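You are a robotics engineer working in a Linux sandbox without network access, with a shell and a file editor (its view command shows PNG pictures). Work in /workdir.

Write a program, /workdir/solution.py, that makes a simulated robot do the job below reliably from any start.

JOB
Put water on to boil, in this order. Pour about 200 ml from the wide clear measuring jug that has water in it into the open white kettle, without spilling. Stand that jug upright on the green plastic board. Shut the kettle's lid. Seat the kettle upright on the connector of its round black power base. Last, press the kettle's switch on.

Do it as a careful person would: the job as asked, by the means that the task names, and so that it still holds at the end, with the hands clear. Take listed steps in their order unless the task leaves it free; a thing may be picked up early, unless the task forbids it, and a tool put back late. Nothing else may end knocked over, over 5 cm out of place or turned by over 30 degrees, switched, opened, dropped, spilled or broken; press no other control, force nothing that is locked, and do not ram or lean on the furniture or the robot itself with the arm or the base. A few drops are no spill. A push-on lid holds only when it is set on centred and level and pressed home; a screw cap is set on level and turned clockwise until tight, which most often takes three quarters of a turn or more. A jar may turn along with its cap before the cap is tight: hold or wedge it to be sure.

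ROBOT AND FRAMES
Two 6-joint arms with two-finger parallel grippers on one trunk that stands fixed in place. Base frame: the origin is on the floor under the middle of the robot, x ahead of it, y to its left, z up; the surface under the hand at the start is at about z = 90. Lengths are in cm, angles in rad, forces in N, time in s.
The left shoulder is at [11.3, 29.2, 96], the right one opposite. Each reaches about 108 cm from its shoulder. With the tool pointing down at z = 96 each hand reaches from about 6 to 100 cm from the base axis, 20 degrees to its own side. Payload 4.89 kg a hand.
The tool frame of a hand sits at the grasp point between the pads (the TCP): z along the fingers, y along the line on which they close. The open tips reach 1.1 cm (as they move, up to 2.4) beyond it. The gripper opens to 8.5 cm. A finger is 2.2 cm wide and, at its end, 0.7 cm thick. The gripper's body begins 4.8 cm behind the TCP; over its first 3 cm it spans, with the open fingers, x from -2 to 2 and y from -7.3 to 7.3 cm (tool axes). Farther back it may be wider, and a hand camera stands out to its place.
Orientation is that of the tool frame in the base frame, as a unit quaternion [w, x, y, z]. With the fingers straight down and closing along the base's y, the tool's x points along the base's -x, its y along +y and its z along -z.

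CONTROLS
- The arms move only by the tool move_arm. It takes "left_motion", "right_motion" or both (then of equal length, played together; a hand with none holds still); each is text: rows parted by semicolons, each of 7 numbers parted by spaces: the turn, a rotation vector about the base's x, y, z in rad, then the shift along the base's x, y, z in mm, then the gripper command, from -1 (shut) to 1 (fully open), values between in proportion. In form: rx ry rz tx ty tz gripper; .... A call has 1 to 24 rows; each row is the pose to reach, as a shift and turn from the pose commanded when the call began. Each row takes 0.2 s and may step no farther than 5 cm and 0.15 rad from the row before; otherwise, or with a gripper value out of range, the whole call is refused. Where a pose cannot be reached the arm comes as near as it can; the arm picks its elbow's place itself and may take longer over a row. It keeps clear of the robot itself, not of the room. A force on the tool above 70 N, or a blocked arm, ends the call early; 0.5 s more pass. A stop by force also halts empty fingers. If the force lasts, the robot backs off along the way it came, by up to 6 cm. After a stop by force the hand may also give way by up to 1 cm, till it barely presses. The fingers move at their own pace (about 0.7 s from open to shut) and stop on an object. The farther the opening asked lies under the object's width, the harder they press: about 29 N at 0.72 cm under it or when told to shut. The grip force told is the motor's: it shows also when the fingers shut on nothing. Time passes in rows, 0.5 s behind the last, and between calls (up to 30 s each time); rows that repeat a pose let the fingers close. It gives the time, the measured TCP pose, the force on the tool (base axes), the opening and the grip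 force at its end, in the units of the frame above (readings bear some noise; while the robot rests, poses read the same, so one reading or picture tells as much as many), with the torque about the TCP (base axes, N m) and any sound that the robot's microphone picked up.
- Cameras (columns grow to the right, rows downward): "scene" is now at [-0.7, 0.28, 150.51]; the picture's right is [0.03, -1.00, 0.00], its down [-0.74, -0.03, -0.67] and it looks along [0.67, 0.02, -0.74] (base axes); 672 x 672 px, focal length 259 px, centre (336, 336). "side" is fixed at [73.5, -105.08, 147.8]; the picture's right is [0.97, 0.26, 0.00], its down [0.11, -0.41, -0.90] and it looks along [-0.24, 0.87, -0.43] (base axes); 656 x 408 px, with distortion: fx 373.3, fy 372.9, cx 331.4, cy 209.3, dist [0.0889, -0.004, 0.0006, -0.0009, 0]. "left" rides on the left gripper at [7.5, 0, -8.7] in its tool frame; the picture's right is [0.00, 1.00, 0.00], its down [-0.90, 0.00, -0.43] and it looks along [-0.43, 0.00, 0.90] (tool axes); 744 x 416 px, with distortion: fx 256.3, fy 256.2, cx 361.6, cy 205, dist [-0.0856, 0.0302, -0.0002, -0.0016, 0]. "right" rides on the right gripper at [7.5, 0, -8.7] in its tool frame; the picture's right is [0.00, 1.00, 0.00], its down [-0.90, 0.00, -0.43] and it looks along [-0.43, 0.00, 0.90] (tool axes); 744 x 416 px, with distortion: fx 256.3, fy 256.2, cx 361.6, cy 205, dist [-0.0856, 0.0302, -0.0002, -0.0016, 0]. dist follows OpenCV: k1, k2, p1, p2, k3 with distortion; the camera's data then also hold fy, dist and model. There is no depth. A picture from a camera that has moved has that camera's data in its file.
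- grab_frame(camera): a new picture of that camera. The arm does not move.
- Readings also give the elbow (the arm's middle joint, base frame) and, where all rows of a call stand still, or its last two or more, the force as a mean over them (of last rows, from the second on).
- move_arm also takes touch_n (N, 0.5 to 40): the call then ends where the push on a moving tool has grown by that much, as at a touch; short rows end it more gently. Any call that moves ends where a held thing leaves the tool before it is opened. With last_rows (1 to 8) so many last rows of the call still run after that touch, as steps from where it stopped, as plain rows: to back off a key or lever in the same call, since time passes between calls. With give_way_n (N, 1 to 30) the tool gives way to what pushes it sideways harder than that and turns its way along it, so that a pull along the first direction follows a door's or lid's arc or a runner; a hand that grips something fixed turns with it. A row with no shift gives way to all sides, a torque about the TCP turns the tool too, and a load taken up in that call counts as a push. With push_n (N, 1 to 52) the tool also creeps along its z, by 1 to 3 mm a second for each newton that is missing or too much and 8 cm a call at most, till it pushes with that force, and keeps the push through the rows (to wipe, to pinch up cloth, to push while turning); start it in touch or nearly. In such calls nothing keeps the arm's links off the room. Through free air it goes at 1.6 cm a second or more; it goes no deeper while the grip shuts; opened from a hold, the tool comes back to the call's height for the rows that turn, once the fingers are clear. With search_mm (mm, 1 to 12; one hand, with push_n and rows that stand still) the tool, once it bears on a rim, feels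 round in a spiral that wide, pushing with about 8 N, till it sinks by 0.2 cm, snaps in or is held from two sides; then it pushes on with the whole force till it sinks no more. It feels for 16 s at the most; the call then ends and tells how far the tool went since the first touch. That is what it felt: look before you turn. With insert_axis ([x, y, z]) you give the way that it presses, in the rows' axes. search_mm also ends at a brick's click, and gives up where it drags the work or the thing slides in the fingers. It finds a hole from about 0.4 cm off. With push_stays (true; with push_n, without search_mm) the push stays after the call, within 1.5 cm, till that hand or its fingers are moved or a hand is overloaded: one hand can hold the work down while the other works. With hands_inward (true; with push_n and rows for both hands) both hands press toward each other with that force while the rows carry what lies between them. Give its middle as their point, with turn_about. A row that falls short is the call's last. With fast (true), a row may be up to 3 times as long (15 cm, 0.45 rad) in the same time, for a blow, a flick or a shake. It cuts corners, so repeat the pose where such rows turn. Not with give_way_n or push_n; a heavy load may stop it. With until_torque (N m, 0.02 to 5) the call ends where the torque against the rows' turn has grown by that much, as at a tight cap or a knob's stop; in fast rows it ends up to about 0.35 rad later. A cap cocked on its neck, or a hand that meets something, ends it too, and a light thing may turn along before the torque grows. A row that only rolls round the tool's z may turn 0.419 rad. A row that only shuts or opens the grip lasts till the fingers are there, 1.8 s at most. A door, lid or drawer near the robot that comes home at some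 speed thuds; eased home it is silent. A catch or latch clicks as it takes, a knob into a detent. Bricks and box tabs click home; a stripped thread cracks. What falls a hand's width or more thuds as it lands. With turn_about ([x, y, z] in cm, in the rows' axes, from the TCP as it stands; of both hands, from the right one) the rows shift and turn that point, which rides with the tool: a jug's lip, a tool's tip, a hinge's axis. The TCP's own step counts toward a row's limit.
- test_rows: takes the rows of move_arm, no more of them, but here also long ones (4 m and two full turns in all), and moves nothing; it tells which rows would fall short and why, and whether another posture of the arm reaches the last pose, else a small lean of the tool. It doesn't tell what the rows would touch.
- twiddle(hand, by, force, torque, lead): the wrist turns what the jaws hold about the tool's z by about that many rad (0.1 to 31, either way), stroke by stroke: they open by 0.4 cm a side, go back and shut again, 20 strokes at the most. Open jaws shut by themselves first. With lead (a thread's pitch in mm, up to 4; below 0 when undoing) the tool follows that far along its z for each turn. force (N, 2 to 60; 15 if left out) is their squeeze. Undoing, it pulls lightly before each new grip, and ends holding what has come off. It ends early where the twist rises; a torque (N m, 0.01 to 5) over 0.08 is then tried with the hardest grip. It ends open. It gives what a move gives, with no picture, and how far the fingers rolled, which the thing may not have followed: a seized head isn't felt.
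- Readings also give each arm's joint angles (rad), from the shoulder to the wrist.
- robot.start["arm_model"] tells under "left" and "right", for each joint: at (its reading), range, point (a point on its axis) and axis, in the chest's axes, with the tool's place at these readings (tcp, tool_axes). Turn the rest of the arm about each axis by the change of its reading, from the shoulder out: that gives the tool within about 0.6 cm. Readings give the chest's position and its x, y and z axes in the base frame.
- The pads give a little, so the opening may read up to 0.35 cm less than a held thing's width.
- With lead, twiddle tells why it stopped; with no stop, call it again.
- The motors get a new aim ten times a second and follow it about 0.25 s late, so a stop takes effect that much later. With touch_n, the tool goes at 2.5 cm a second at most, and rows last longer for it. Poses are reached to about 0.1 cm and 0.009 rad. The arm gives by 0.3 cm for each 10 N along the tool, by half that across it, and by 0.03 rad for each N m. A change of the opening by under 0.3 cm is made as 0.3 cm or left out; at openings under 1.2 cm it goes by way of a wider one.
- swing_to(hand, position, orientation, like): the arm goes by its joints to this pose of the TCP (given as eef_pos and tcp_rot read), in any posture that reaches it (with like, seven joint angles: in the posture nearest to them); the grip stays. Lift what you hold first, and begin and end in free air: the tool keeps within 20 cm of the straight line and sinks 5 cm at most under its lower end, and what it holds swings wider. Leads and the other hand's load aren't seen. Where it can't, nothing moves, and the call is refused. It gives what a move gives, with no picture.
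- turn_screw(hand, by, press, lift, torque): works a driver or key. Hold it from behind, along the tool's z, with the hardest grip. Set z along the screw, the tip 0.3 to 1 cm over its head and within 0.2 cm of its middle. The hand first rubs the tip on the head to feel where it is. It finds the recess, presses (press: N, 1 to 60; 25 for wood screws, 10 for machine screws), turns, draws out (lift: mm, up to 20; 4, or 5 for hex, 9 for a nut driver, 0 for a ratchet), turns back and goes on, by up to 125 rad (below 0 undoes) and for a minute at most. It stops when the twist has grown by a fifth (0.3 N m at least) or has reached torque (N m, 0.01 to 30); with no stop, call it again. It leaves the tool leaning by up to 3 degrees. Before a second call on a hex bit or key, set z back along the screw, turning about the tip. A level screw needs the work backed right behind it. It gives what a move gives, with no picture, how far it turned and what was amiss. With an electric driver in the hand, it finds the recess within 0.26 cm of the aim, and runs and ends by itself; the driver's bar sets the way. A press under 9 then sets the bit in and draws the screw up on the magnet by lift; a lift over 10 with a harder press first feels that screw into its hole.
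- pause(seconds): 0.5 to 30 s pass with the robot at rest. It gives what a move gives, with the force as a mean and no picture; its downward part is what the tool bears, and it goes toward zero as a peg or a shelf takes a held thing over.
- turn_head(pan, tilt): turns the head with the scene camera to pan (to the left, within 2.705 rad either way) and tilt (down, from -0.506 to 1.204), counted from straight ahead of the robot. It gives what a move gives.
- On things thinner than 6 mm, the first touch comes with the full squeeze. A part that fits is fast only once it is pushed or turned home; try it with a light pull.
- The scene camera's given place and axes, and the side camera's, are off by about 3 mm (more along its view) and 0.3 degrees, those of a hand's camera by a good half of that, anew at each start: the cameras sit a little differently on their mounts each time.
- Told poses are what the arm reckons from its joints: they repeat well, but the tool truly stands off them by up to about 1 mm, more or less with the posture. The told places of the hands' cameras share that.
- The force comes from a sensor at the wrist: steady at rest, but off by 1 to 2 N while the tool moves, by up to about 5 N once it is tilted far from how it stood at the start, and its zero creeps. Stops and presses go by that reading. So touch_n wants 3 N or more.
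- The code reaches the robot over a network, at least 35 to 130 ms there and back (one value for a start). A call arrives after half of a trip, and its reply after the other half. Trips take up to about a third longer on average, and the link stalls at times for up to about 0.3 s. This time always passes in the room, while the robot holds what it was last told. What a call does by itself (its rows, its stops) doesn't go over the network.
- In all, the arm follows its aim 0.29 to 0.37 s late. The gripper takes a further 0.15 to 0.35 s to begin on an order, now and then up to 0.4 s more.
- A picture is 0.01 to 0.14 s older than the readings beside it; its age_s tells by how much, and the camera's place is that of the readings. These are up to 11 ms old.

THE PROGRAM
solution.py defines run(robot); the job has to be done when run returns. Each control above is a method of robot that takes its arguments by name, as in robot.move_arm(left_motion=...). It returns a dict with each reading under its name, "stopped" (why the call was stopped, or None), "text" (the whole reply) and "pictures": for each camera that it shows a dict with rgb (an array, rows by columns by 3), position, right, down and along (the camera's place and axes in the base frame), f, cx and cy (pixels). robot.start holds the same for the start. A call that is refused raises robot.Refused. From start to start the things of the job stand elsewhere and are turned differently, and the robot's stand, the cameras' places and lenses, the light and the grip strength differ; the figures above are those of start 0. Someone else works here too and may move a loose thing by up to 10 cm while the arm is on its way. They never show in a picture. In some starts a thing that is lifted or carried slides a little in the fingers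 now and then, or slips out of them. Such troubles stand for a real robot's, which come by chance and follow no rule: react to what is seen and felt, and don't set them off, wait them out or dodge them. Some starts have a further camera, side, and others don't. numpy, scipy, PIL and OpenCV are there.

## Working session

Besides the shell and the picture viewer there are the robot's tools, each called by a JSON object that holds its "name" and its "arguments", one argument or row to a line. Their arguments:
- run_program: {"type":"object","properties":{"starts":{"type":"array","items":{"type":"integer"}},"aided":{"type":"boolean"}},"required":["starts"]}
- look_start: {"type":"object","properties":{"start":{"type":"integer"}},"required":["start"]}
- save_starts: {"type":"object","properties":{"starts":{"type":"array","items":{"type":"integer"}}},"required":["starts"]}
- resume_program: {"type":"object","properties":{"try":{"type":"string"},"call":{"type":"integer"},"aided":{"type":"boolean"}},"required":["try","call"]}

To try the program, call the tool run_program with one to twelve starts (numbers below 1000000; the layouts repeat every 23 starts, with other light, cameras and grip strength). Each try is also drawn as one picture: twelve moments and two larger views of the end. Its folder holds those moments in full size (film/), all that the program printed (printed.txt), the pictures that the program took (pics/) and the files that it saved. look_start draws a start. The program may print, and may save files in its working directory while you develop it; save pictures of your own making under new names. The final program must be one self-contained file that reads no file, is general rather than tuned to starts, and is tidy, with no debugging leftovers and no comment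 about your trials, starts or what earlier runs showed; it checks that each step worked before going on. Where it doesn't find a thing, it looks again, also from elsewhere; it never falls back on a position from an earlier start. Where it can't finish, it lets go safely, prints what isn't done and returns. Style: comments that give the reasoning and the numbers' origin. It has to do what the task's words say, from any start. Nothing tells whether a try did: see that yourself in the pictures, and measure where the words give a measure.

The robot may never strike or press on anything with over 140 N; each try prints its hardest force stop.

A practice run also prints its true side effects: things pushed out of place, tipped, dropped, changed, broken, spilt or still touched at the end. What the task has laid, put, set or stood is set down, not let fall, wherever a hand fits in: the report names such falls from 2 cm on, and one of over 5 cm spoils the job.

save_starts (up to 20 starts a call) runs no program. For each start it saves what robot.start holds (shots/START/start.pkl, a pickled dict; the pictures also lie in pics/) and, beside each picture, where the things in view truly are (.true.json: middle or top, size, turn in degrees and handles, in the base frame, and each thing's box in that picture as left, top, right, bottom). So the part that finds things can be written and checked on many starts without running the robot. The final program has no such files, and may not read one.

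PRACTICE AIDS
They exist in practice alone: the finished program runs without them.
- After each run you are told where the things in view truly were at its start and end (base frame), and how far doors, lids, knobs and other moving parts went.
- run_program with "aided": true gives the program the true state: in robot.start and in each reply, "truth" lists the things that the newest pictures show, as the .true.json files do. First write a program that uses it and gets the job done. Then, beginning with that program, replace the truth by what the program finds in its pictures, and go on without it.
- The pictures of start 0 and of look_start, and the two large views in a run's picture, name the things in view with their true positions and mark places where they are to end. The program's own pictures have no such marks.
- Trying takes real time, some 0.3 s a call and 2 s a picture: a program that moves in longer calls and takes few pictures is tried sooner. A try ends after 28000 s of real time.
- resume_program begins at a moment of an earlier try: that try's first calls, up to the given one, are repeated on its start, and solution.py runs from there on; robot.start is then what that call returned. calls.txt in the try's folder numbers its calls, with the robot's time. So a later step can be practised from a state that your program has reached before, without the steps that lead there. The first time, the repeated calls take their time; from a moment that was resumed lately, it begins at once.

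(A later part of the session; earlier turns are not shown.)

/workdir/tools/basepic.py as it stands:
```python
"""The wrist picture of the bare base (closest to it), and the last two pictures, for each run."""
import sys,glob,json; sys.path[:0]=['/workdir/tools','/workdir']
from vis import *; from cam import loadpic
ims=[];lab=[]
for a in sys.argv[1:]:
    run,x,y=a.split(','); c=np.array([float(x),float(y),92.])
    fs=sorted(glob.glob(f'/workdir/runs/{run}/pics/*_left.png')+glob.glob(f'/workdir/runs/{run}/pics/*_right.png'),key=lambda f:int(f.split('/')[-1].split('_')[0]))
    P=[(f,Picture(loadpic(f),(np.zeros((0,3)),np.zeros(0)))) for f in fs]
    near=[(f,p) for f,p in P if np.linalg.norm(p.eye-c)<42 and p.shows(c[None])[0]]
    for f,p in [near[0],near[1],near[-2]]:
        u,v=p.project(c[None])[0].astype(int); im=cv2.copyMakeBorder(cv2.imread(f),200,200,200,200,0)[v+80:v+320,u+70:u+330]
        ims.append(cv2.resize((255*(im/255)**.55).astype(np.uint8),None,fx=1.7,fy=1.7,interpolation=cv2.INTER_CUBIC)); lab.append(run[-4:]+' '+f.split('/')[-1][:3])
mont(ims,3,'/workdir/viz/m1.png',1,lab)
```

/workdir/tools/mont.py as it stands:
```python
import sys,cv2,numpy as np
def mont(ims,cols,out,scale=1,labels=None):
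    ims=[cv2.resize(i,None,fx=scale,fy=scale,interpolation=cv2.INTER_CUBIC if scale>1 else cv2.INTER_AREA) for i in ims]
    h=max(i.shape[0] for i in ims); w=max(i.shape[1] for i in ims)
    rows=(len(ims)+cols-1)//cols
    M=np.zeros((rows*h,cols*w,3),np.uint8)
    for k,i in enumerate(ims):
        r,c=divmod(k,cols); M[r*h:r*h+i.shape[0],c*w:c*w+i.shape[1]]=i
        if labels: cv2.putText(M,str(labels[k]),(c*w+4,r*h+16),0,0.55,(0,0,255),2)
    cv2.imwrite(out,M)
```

{"name": "run_program", "arguments": {
  "starts": [11500,11501,11502,11503,11504,11506,11509,11514,11518,11519,11520,11521],
  "aided": false
}}

```text
start 11500: the program ran to its end; ended at 363 s after 137 calls; force stops 0; side effects: none; picture: runs/041_start11500/film.png
truly, at the start (base frame, cm): measuring jug middle [39.3, 2.1, 97.2], turned -85.0 degrees; kettle middle [47.4, 36.9, 99.8], turned 109.0 degrees; plastic board middle [44.0, -36.7, 90.5], turned -93.0 degrees; kettle lid middle [46.6, 38.9, 115.6], turned to 81.8 degrees (shut 0.0, open 82.0); kettle base middle [98.9, 17.9, 91.1], turned 24.0 degrees; kettle switch middle [55.7, 42.3, 92.2], turned to 0.0 degrees (shut 0.0, open 14.0)
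truly, at the end (base frame, cm): measuring jug middle [43.1, -32.3, 98.3], turned 136.0 degrees; kettle middle [96.2, 16.2, 101.8], turned -168.0 degrees; plastic board middle [44.0, -36.7, 90.5], turned -93.0 degrees; kettle lid middle [99.1, 16.2, 111.8], turned to -0.0 degrees (shut 0.0, open 82.0); kettle base middle [98.9, 17.9, 91.1], turned 24.0 degrees; kettle switch middle [91.9, 25.5, 93.8], turned to 14.0 degrees (shut 0.0, open 14.0)
truly, parts that move: kettle lid turns from 0 (shut) to 82 (open) degrees: 81.8 at the start, -0 to 81.8 on the way, -0 at the end; kettle switch turns from 0 (shut) to 14 (open) degrees: 0 at the start, 0 to 14 on the way, 14 at the end; dial turns from 0 (shut) to 355 (open) degrees: 0 at the start, 0 to 0 on the way, 0 at the end; top drawer slides from 0 (shut) to 420 (open) mm: 0 at the start, 0 to 0 on the way, 0 at the end; kitchen scale tare button slides from 0 (shut) to 2 (open) mm: -0 at the start, -0 to -0 on the way, -0 at the end; blender speed dial turns from 0 (shut) to 120 (open) degrees: 0 at the start, 0 to 0 on the way, 0 at the end; blender drive turns from 0 (shut) to 180 (open) degrees: 0 at the start, 0 to 0 on the way, 0 at the end
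Poured about 200 of 286 ml.
Going on from a new look: the jug has slid in the fingers.
The kettle is on.

start 11501: the program ran to its end; ended at 315 s after 120 calls; force stops 0; side effects: none; picture: runs/041_start11501/film.png
truly, at the start (base frame, cm): measuring jug middle [42.9, 1.3, 97.2], turned -33.0 degrees; kettle middle [47.7, 24.7, 99.8], turned 94.0 degrees; plastic board middle [44.3, -34.1, 90.5], turned -91.0 degrees; kettle lid middle [47.5, 26.9, 115.6], turned to 81.8 degrees (shut 0.0, open 82.0); kettle base middle [97.3, 11.8, 91.1], turned -172.0 degrees; kettle switch middle [57.2, 27.8, 92.2], turned to 0.0 degrees (shut 0.0, open 14.0)
truly, at the end (base frame, cm): measuring jug middle [45.4, -33.0, 98.3], turned 46.0 degrees; kettle middle [94.2, 11.4, 101.4], turned -170.0 degrees; plastic board middle [44.3, -34.1, 90.5], turned -91.0 degrees; kettle lid middle [97.0, 11.8, 111.5], turned to -0.0 degrees (shut 0.0, open 82.0); kettle base middle [97.3, 11.8, 91.1], turned -172.0 degrees; kettle switch middle [90.3, 20.4, 92.9], turned to 14.0 degrees (shut 0.0, open 14.0)
truly, parts that move: kettle lid turns from 0 (shut) to 82 (open) degrees: 81.8 at the start, -0 to 81.8 on the way, -0 at the end; kettle switch turns from 0 (shut) to 14 (open) degrees: 0 at the start, 0 to 14 on the way, 14 at the end; top drawer slides from 0 (shut) to 420 (open) mm: 0 at the start, 0 to 0 on the way, 0 at the end; dial turns from 0 (shut) to 355 (open) degrees: 0 at the start, 0 to 0 on the way, 0 at the end; second drawer slides from 0 (shut) to 420 (open) mm: 0 at the start, 0 to 0 on the way, 0 at the end; blender speed dial turns from 0 (shut) to 120 (open) degrees: 0 at the start, 0 to 0 on the way, 0 at the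 end; blender drive turns from 0 (shut) to 180 (open) degrees: 0 at the start, 0 to 0 on the way, 0 at the end
Going on from a new look: the jug has slid in the fingers.
Poured about 208 of 260 ml.
The kettle is on.

start 11502: the program ran to its end; ended at 421 s after 147 calls; force stops 0; side effects: none; picture: runs/041_start11502/film.png
truly, at the start (base frame, cm): measuring jug middle [39.9, 8.7, 97.2], turned -150.0 degrees; kettle middle [44.3, 38.0, 99.8], turned -98.0 degrees; plastic board middle [43.8, -36.0, 90.5], turned -90.0 degrees; kettle lid middle [44.1, 35.8, 115.6], turned to 81.8 degrees (shut 0.0, open 82.0); kettle base middle [93.6, 4.2, 91.1], turned 86.0 degrees; kettle switch middle [34.4, 36.9, 92.2], turned to 0.0 degrees (shut 0.0, open 14.0)
truly, at the end (base frame, cm): measuring jug middle [43.3, -33.8, 98.3], turned 105.0 degrees; kettle middle [90.7, 3.7, 101.4], turned -170.0 degrees; plastic board middle [43.8, -36.0, 90.5], turned -90.0 degrees; kettle lid middle [93.5, 4.2, 111.5], turned to -0.0 degrees (shut 0.0, open 82.0); kettle base middle [93.6, 4.2, 91.1], turned 86.0 degrees; kettle switch middle [86.7, 12.7, 92.9], turned to 13.5 degrees (shut 0.0, open 14.0)
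truly, parts that move: kettle lid turns from 0 (shut) to 82 (open) degrees: 81.8 at the start, -0 to 81.8 on the way, -0 at the end; kettle switch turns from 0 (shut) to 14 (open) degrees: 0 at the start, 0 to 14 on the way, 13.5 at the end; spray bottle trigger turns from 0 (shut) to 20 (open) degrees: -0 at the start, -0 to -0 on the way, -0 at the end; dial turns from 0 (shut) to 355 (open) degrees: 0 at the start, 0 to 0 on the way, 0 at the end; blender speed dial turns from 0 (shut) to 120 (open) degrees: 0 at the start, 0 to 0 on the way, 0 at the end; kitchen scale tare button slides from 0 (shut) to 2 (open) mm: -0 at the start, -0 to -0 on the way, -0 at the end; blender drive turns from 0 (shut) to 180 (open) degrees: 0 at the start, 0 to 0 on the way, 0 at the end; top drawer slides from 0 (shut) to 420 (open) mm: 0 at the start, 0 to 0 on the way, 0 at the end
Poured about 206 of 272 ml.
The kettle is on.

start 11503: the program ran to its end; ended at 321 s after 125 calls; force stops 0; side effects: none; picture: runs/041_start11503/film.png
truly, at the start (base frame, cm): measuring jug middle [49.2, 14.1, 97.2], turned -67.0 degrees; kettle middle [47.4, 53.6, 99.8], turned 67.0 degrees; plastic board middle [50.2, -29.0, 90.5], turned -90.0 degrees; kettle lid middle [48.2, 55.6, 115.6], turned to 81.8 degrees (shut 0.0, open 82.0); kettle base middle [98.6, 11.1, 91.1], turned 163.0 degrees; kettle switch middle [57.3, 52.1, 92.2], turned to 0.0 degrees (shut 0.0, open 14.0)
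truly, at the end (base frame, cm): measuring jug middle [51.0, -27.2, 98.3], turned 45.0 degrees; kettle middle [95.0, 11.6, 101.7], turned 179.0 degrees; plastic board middle [50.2, -29.0, 90.5], turned -90.0 degrees; kettle lid middle [96.9, 11.7, 112.0], turned to -0.0 degrees (shut 0.0, open 82.0); kettle base middle [98.6, 11.1, 91.1], turned 164.0 degrees; kettle switch middle [93.5, 21.0, 92.8], turned to 14.0 degrees (shut 0.0, open 14.0)
truly, parts that move: kettle lid turns from 0 (shut) to 82 (open) degrees: 81.8 at the start, -0 to 81.8 on the way, -0 at the end; kettle switch turns from 0 (shut) to 14 (open) degrees: 0 at the start, 0 to 14 on the way, 14 at the end; dial turns from 0 (shut) to 355 (open) degrees: 0 at the start, 0 to 0 on the way, 0 at the end; top drawer slides from 0 (shut) to 420 (open) mm: 0 at the start, 0 to 0 on the way, 0 at the end; blender speed dial turns from 0 (shut) to 120 (open) degrees: 0 at the start, 0 to 0 on the way, 0 at the end; second drawer slides from 0 (shut) to 420 (open) mm: 0 at the start, 0 to 0 on the way, 0 at the end; kitchen scale tare button slides from 0 (shut) to 2 (open) mm: -0 at the start, -0 to -0 on the way, -0 at the end
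Poured about 202 of 262 ml.
The kettle is on.

start 11504: the program ran to its end; ended at 323 s after 121 calls; force stops 0; side effects: none; picture: runs/041_start11504/film.png
truly, at the start (base frame, cm): measuring jug middle [49.9, -11.6, 97.2], turned 174.0 degrees; kettle middle [49.4, 23.2, 99.8], turned 100.0 degrees; plastic board middle [53.8, -41.0, 90.5], turned -90.0 degrees; kettle lid middle [49.0, 25.3, 115.6], turned to 81.8 degrees (shut 0.0, open 82.0); kettle base middle [98.0, 3.8, 91.1], turned -90.0 degrees; kettle switch middle [58.5, 27.2, 92.2], turned to 0.0 degrees (shut 0.0, open 14.0)
truly, at the end (base frame, cm): measuring jug middle [52.6, -40.3, 98.3], turned 136.0 degrees; kettle middle [95.0, 3.8, 101.4], turned 180.0 degrees; plastic board middle [53.8, -41.0, 90.5], turned -90.0 degrees; kettle lid middle [97.8, 3.7, 111.5], turned to -0.0 degrees (shut 0.0, open 82.0); kettle base middle [98.0, 3.8, 91.1], turned -90.0 degrees; kettle switch middle [92.7, 13.4, 92.9], turned to 14.0 degrees (shut 0.0, open 14.0)
truly, parts that move: kettle lid turns from 0 (shut) to 82 (open) degrees: 81.8 at the start, -0 to 81.8 on the way, -0 at the end; kettle switch turns from 0 (shut) to 14 (open) degrees: 0 at the start, 0 to 14 on the way, 14 at the end; top drawer slides from 0 (shut) to 420 (open) mm: 0 at the start, 0 to 0 on the way, 0 at the end; dial turns from 0 (shut) to 355 (open) degrees: 0 at the start, 0 to 0 on the way, 0 at the end; blender drive turns from 0 (shut) to 180 (open) degrees: 0 at the start, 0 to 0 on the way, 0 at the end; blender speed dial turns from 0 (shut) to 120 (open) degrees: 0 at the start, 0 to 0 on the way, 0 at the end; kitchen scale tare button slides from 0 (shut) to 2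 (open) mm: -0 at the start, -0 to -0 on the way, -0 at the end
Poured about 196 of 262 ml.
The kettle is on.

start 11506: the program ran to its end; ended at 331 s after 128 calls; force stops 0; side effects: none; picture: runs/041_start11506/film.png
truly, at the start (base frame, cm): measuring jug middle [43.8, 12.4, 97.2], turned -18.0 degrees; kettle middle [46.4, 41.4, 99.8], turned 179.0 degrees; plastic board middle [44.4, -29.9, 90.5], turned -91.0 degrees; kettle lid middle [44.2, 41.4, 115.6], turned to 81.8 degrees (shut 0.0, open 82.0); kettle base middle [92.8, 11.2, 91.1], turned -76.0 degrees; kettle switch middle [44.1, 51.1, 92.2], turned to 0.0 degrees (shut 0.0, open 14.0)
truly, at the end (base frame, cm): measuring jug middle [45.5, -28.8, 98.3], turned 46.0 degrees; kettle middle [89.8, 11.2, 101.4], turned -180.0 degrees; plastic board middle [44.4, -29.9, 90.5], turned -91.0 degrees; kettle lid middle [92.6, 11.2, 111.5], turned to -0.0 degrees (shut 0.0, open 82.0); kettle base middle [92.8, 11.2, 91.1], turned -76.0 degrees; kettle switch middle [87.4, 20.8, 92.9], turned to 14.0 degrees (shut 0.0, open 14.0)
truly, parts that move: kettle lid turns from 0 (shut) to 82 (open) degrees: 81.8 at the start, -0 to 81.8 on the way, -0 at the end; kettle switch turns from 0 (shut) to 14 (open) degrees: 0 at the start, 0 to 14 on the way, 14 at the end; dial turns from 0 (shut) to 355 (open) degrees: 0 at the start, 0 to 0 on the way, 0 at the end; blender speed dial turns from 0 (shut) to 120 (open) degrees: 0 at the start, 0 to 0 on the way, 0 at the end; blender drive turns from 0 (shut) to 180 (open) degrees: 0 at the start, 0 to 0 on the way, 0 at the end; top drawer slides from 0 (shut) to 420 (open) mm: 0 at the start, 0 to 0 on the way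, 0 at the end; second drawer slides from 0 (shut) to 420 (open) mm: 0 at the start, 0 to 0 on the way, 0 at the end; kitchen scale tare button slides from 0 (shut) to 2 (open) mm: -0 at the start, -0 to -0 on the way, -0 at the end
Going on from a new look: the kettle has been moved.
Poured about 206 of 252 ml.
The kettle is on.

start 11509: the program ran to its end; ended at 528 s after 174 calls; force stops 0; side effects: none; picture: runs/041_start11509/film.png
truly, at the start (base frame, cm): measuring jug middle [46.8, 1.3, 97.2], turned 164.0 degrees; kettle middle [44.2, 30.9, 99.8], turned -84.0 degrees; plastic board middle [47.5, -40.9, 90.5], turned -92.0 degrees; kettle lid middle [44.5, 28.7, 115.6], turned to 81.8 degrees (shut 0.0, open 82.0); kettle base middle [97.6, 7.5, 91.1], turned -152.0 degrees; kettle switch middle [34.8, 27.6, 92.2], turned to 0.0 degrees (shut 0.0, open 14.0)
truly, at the end (base frame, cm): measuring jug middle [48.1, -39.6, 98.3], turned 60.0 degrees; kettle middle [94.6, 7.0, 101.4], turned -170.0 degrees; plastic board middle [47.5, -40.9, 90.5], turned -92.0 degrees; kettle lid middle [97.4, 7.4, 111.5], turned to -0.0 degrees (shut 0.0, open 82.0); kettle base middle [97.6, 7.5, 91.1], turned -152.0 degrees; kettle switch middle [90.6, 16.0, 92.9], turned to 14.0 degrees (shut 0.0, open 14.0)
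truly, parts that move: kettle lid turns from 0 (shut) to 82 (open) degrees: 81.8 at the start, -0 to 81.8 on the way, -0 at the end; kettle switch turns from 0 (shut) to 14 (open) degrees: 0 at the start, 0 to 14 on the way, 14 at the end; dial turns from 0 (shut) to 355 (open) degrees: 0 at the start, 0 to 0 on the way, 0 at the end; blender speed dial turns from 0 (shut) to 120 (open) degrees: 0 at the start, 0 to 0 on the way, 0 at the end; blender drive turns from 0 (shut) to 180 (open) degrees: 0 at the start, 0 to 0 on the way, 0 at the end; kitchen scale tare button slides from 0 (shut) to 2 (open) mm: -0 at the start, -0 to -0 on the way, -0 at the end; top drawer slides from 0 (shut) to 420 (open) mm: 0 at the start, 0 to 0 on the way, 0 at the end; second drawer slides from 0 (shut) to 420 (open) mm: 0 at the start, 0 to 0 on the way, 0 at the end
Going on from a new look: the jug has slid in the fingers.
Going on from a new look: the jug has slid in the fingers.
Poured about 200 of 292 ml.
The kettle is on.

start 11514: the program ran to its end; ended at 362 s after 147 calls; force stops 0; side effects: none; picture: runs/041_start11514/film.png
truly, at the start (base frame, cm): measuring jug middle [45.3, -0.9, 97.2], turned -87.0 degrees; kettle middle [52.4, 22.5, 99.8], turned -5.0 degrees; plastic board middle [50.4, -34.3, 90.5], turned 99.0 degrees; kettle lid middle [54.6, 22.4, 115.6], turned to 81.8 degrees (shut 0.0, open 82.0); kettle base middle [103.3, 17.6, 91.1], turned -145.0 degrees; kettle switch middle [54.0, 12.7, 92.2], turned to 0.0 degrees (shut 0.0, open 14.0)
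truly, at the end (base frame, cm): measuring jug middle [48.5, -33.7, 98.3], turned 149.0 degrees; kettle middle [100.3, 17.2, 101.4], turned -170.0 degrees; plastic board middle [50.4, -34.3, 90.5], turned 99.0 degrees; kettle lid middle [103.0, 17.6, 111.5], turned to -0.0 degrees (shut 0.0, open 82.0); kettle base middle [103.3, 17.6, 91.1], turned -145.0 degrees; kettle switch middle [96.4, 26.2, 92.9], turned to 14.0 degrees (shut 0.0, open 14.0)
truly, parts that move: kettle lid turns from 0 (shut) to 82 (open) degrees: 81.8 at the start, -0 to 82 on the way, -0 at the end; kettle switch turns from 0 (shut) to 14 (open) degrees: 0 at the start, 0 to 14 on the way, 14 at the end; top drawer slides from 0 (shut) to 420 (open) mm: 0 at the start, 0 to 0 on the way, 0 at the end; dial turns from 0 (shut) to 355 (open) degrees: 0 at the start, 0 to 0 on the way, 0 at the end; blender speed dial turns from 0 (shut) to 120 (open) degrees: 0 at the start, 0 to 0 on the way, 0 at the end; kitchen scale tare button slides from 0 (shut) to 2 (open) mm: -0 at the start, -0 to -0 on the way, -0 at the end
Poured about 208 of 250 ml.
The kettle is on.

start 11518: the program ran to its end; ended at 437 s after 176 calls; force stops 0; side effects: none; picture: runs/041_start11518/film.png
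truly, at the start (base frame, cm): measuring jug middle [44.1, -8.0, 97.2], turned -165.0 degrees; kettle middle [45.4, 22.5, 99.8], turned -1.0 degrees; plastic board middle [48.8, -41.0, 90.5], turned -90.0 degrees; kettle lid middle [47.6, 22.5, 115.6], turned to 81.9 degrees (shut 0.0, open 82.0); kettle base middle [95.5, 3.7, 91.1], turned 163.0 degrees; kettle switch middle [47.7, 12.8, 92.2], turned to 0.0 degrees (shut 0.0, open 14.0)
truly, at the end (base frame, cm): measuring jug middle [47.4, -40.3, 98.3], turned 135.0 degrees; kettle middle [91.6, 3.6, 101.7], turned -169.0 degrees; plastic board middle [48.8, -41.0, 90.5], turned -90.0 degrees; kettle lid middle [93.6, 4.3, 112.0], turned to -0.0 degrees (shut 0.0, open 82.0); kettle base middle [95.5, 3.7, 91.1], turned 163.0 degrees; kettle switch middle [88.2, 12.3, 92.7], turned to 14.0 degrees (shut 0.0, open 14.0)
truly, parts that move: kettle lid turns from 0 (shut) to 82 (open) degrees: 81.9 at the start, -0 to 81.9 on the way, -0 at the end; kettle switch turns from 0 (shut) to 14 (open) degrees: 0 at the start, 0 to 14 on the way, 14 at the end; top drawer slides from 0 (shut) to 420 (open) mm: 0 at the start, 0 to 0 on the way, 0 at the end; dial turns from 0 (shut) to 355 (open) degrees: 0 at the start, 0 to 0 on the way, 0 at the end; blender speed dial turns from 0 (shut) to 120 (open) degrees: 0 at the start, 0 to 0 on the way, 0 at the end; kitchen scale tare button slides from 0 (shut) to 2 (open) mm: -0 at the start, -0 to -0 on the way, -0 at the end; blender drive turns from 0 (shut) to 180 (open) degrees: 0 at the start, 0 to 0 on the way, 0 at the end
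Going on from a new look: the jug has slid in the fingers.
Poured about 198 of 254 ml.
Going on from a new look: the fingers have missed the handle of the kettle.
The kettle is on.

start 11519: the program ran to its end; ended at 330 s after 127 calls; force stops 0; side effects: none; picture: runs/041_start11519/film.png
truly, at the start (base frame, cm): measuring jug middle [42.8, 0.1, 97.2], turned 2.0 degrees; kettle middle [44.2, 49.2, 99.8], turned 73.0 degrees; plastic board middle [48.8, -36.0, 90.5], turned -90.0 degrees; kettle lid middle [44.8, 51.3, 115.6], turned to 81.8 degrees (shut 0.0, open 82.0); kettle base middle [95.1, 6.0, 91.1], turned 83.0 degrees; kettle switch middle [54.2, 48.7, 92.2], turned to 0.0 degrees (shut 0.0, open 14.0)
truly, at the end (base frame, cm): measuring jug middle [49.5, -34.3, 98.3], turned 61.0 degrees; kettle middle [92.2, 6.0, 101.4], turned -180.0 degrees; plastic board middle [48.8, -36.0, 90.5], turned -90.0 degrees; kettle lid middle [95.0, 6.0, 111.5], turned to -0.0 degrees (shut 0.0, open 82.0); kettle base middle [95.1, 6.0, 91.1], turned 83.0 degrees; kettle switch middle [89.9, 15.6, 92.9], turned to 14.0 degrees (shut 0.0, open 14.0)
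truly, parts that move: kettle lid turns from 0 (shut) to 82 (open) degrees: 81.8 at the start, -0 to 81.8 on the way, -0 at the end; kettle switch turns from 0 (shut) to 14 (open) degrees: 0 at the start, 0 to 14 on the way, 14 at the end; dial turns from 0 (shut) to 355 (open) degrees: 0 at the start, 0 to 0 on the way, 0 at the end; top drawer slides from 0 (shut) to 420 (open) mm: 0 at the start, 0 to 0 on the way, 0 at the end; blender speed dial turns from 0 (shut) to 120 (open) degrees: 0 at the start, 0 to 0 on the way, 0 at the end; second drawer slides from 0 (shut) to 420 (open) mm: 0 at the start, 0 to 0 on the way, 0 at the end; kitchen scale tare button slides from 0 (shut) to 2 (open) mm: -0 at the start, -0 to -0 on the way, -0 at the end
Poured about 218 of 290 ml.
The kettle is on.

start 11520: the program ran to its end; ended at 346 s after 129 calls; force stops 0; side effects: none; picture: runs/041_start11520/film.png
truly, at the start (base frame, cm): measuring jug middle [41.2, 16.6, 97.2], turned 122.0 degrees; kettle middle [46.1, 41.9, 99.8], turned 112.0 degrees; plastic board middle [48.8, -31.0, 90.5], turned -90.0 degrees; kettle lid middle [45.3, 43.9, 115.6], turned to 81.8 degrees (shut 0.0, open 82.0); kettle base middle [97.6, 26.3, 91.1], turned 96.0 degrees
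truly, at the end (base frame, cm): measuring jug middle [47.3, -30.6, 98.3], turned 150.0 degrees; kettle middle [94.8, 25.4, 101.4], turned -160.0 degrees; plastic board middle [48.8, -31.0, 90.5], turned -90.0 degrees; kettle lid middle [97.5, 26.3, 111.5], turned to -0.0 degrees (shut 0.0, open 82.0); kettle base middle [97.6, 26.3, 91.1], turned 96.0 degrees; kettle switch middle [89.4, 33.6, 92.9], turned to 14.0 degrees (shut 0.0, open 14.0)
truly, parts that move: kettle lid turns from 0 (shut) to 82 (open) degrees: 81.8 at the start, -0 to 81.8 on the way, -0 at the end; dial turns from 0 (shut) to 355 (open) degrees: 0 at the start, 0 to 0 on the way, 0 at the end; blender speed dial turns from 0 (shut) to 120 (open) degrees: 0 at the start, 0 to 0 on the way, 0 at the end; top drawer slides from 0 (shut) to 420 (open) mm: 0 at the start, 0 to 0 on the way, 0 at the end; kitchen scale tare button slides from 0 (shut) to 2 (open) mm: -0 at the start, -0 to -0 on the way, -0 at the end; kettle switch turns from 0 (shut) to 14 (open) degrees: 0 at the start, 0 to 14 on the way, 14 at the end; blender drive turns from 0 (shut) to 180 (open) degrees: 0 at the start, 0 to 0 on the way, 0 at the end
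Poured about 200 of 254 ml.
The kettle is on.

start 11521: the program ran to its end; ended at 501 s after 178 calls; force stops 0; side effects: none; picture: runs/041_start11521/film.png
truly, at the start (base frame, cm): measuring jug middle [41.5, -1.6, 97.2], turned 43.0 degrees; kettle middle [45.4, 42.5, 99.8], turned -18.0 degrees; plastic board middle [43.6, -33.6, 90.5], turned 90.0 degrees; kettle lid middle [47.5, 41.9, 115.6], turned to 81.8 degrees (shut 0.0, open 82.0); kettle base middle [96.1, 21.4, 91.1], turned -12.0 degrees; kettle switch middle [44.7, 32.6, 92.2], turned to 0.0 degrees (shut 0.0, open 14.0)
truly, at the end (base frame, cm): measuring jug middle [44.2, -32.2, 98.3], turned 74.0 degrees; kettle middle [92.9, 20.8, 101.4], turned -170.0 degrees; plastic board middle [43.6, -33.6, 90.5], turned 90.0 degrees; kettle lid middle [95.6, 21.3, 111.5], turned to -0.0 degrees (shut 0.0, open 82.0); kettle base middle [96.1, 21.4, 91.1], turned -12.0 degrees; kettle switch middle [88.8, 29.8, 92.9], turned to 14.0 degrees (shut 0.0, open 14.0)
truly, parts that move: kettle lid turns from 0 (shut) to 82 (open) degrees: 81.8 at the start, -0 to 81.8 on the way, -0 at the end; kettle switch turns from 0 (shut) to 14 (open) degrees: 0 at the start, 0 to 14 on the way, 14 at the end; dial turns from 0 (shut) to 355 (open) degrees: 0 at the start, 0 to 0 on the way, 0 at the end; top drawer slides from 0 (shut) to 420 (open) mm: 0 at the start, 0 to 0 on the way, 0 at the end; blender speed dial turns from 0 (shut) to 120 (open) degrees: 0 at the start, 0 to 0 on the way, 0 at the end; kitchen scale tare button slides from 0 (shut) to 2 (open) mm: -0 at the start, -0 to -0 on the way, -0 at the end; blender drive turns from 0 (shut) to 180 (open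) degrees: 0 at the start, 0 to 0 on the way, 0 at the end; second drawer slides from 0 (shut) to 420 (open) mm: 0 at the start, 0 to 0 on the way, 0 at the end
Going on from a new look: the jug has slid in the fingers.
Poured about 200 of 288 ml.
Going on from a new look: the jug has slid in the fingers.
Going on from a new look: the jug has slid in the fingers.
The kettle is on.
```

```bash
cd /workdir/tools; python basepic.py 041_start11500,98.9,17.9 041_start11503,98.6,11.1 041_start11518,95.5,3.7; python - <<'EOF'
import sys,glob; sys.path[:0]=['/workdir/tools']
from mont import *
ims=[];lab=[]
for d in sorted(glob.glob('/workdir/runs/041_start*')):
    im=cv2.imread(sorted(glob.glob(d+'/film/*.png'))[-1]); h,w=im.shape[:2]
    ims.append(cv2.resize((255*(im[int(.18*h):int(.68*h),int(.12*w):int(.92*w)]/255)**.7).astype(np.uint8),(400,250),interpolation=cv2.INTER_AREA)); lab.append(d[-5:])
mont(ims,4,'/workdir/viz/m2.png',1,lab)
EOF
cmp /workdir/solution.py /workdir/runs/041_start11521/solution.py && echo same
```

```text
same
```

View /workdir/viz/m1.png

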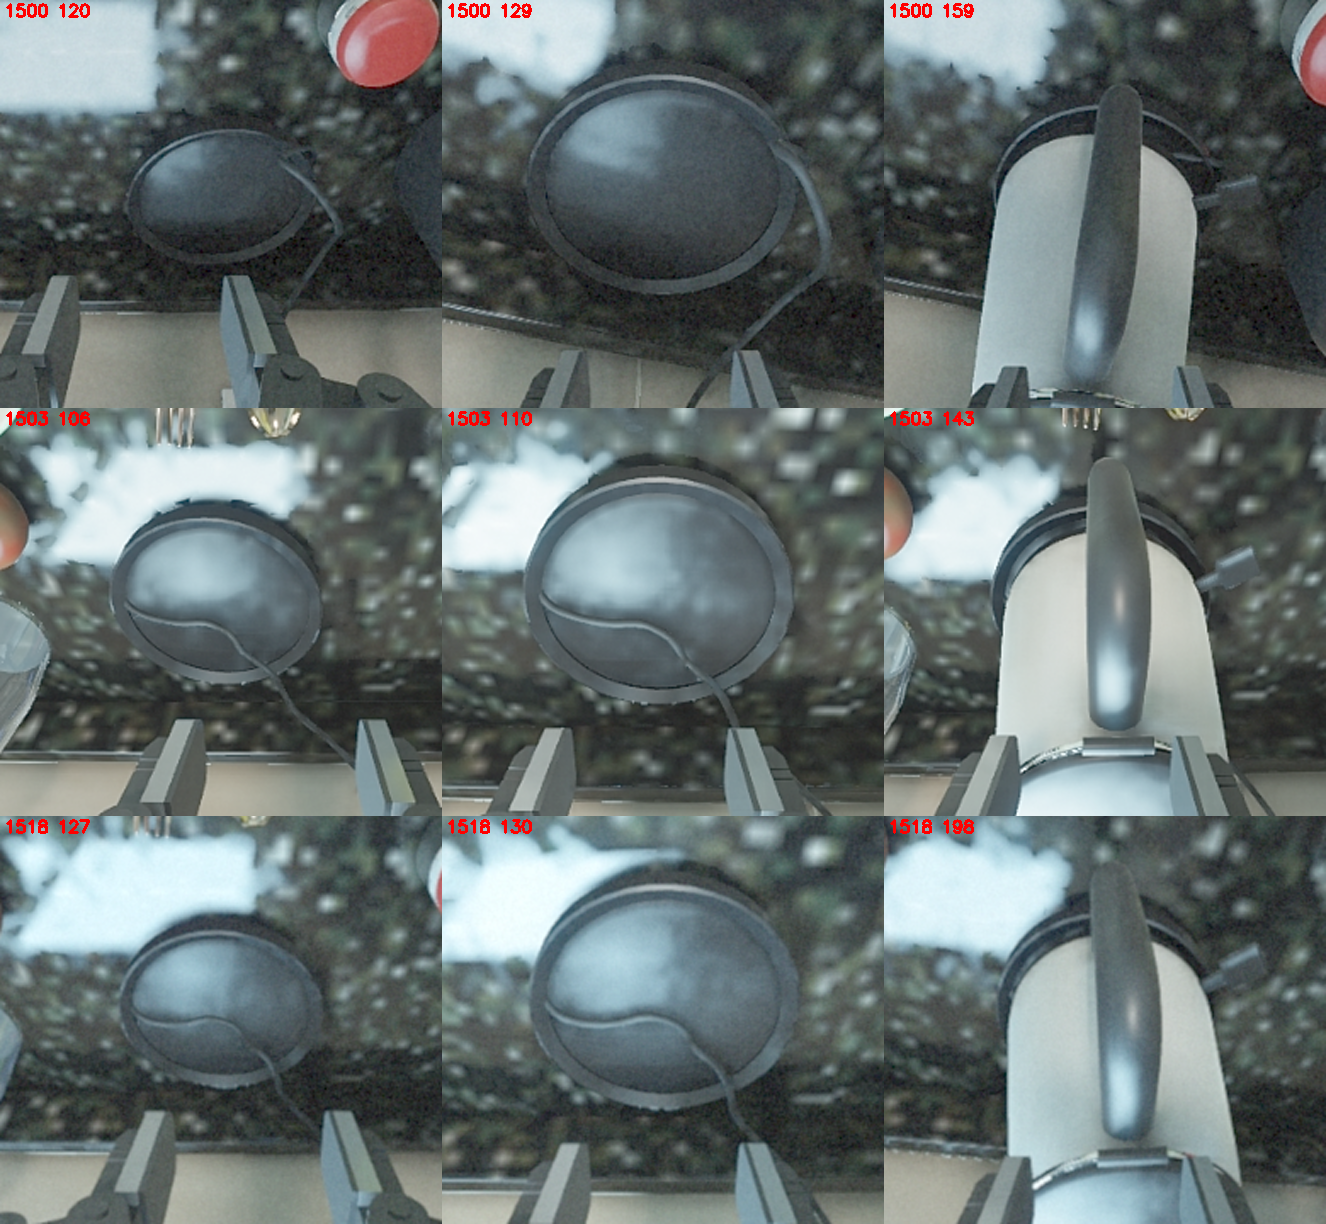

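View /workdir/viz/m2.png

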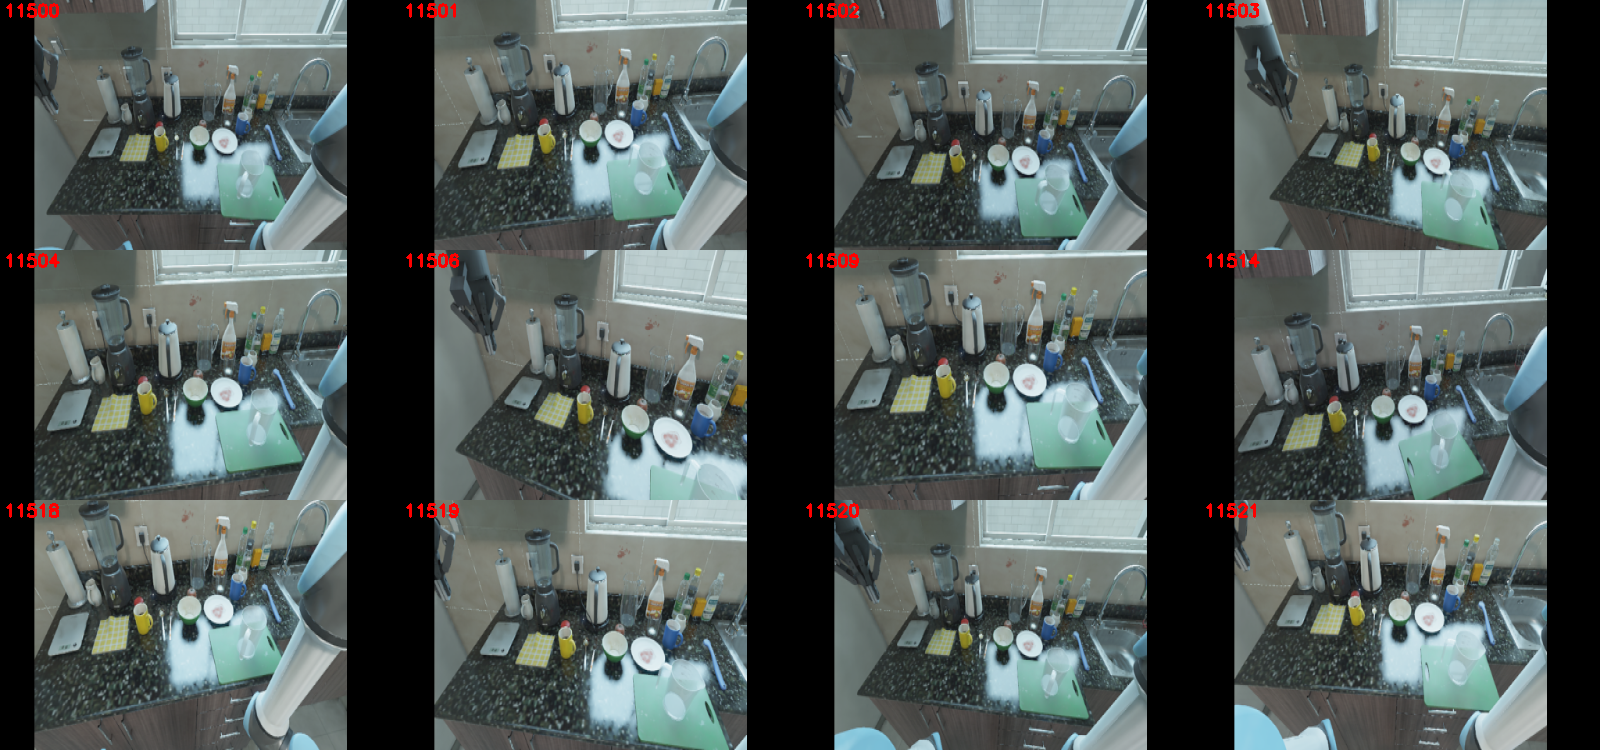

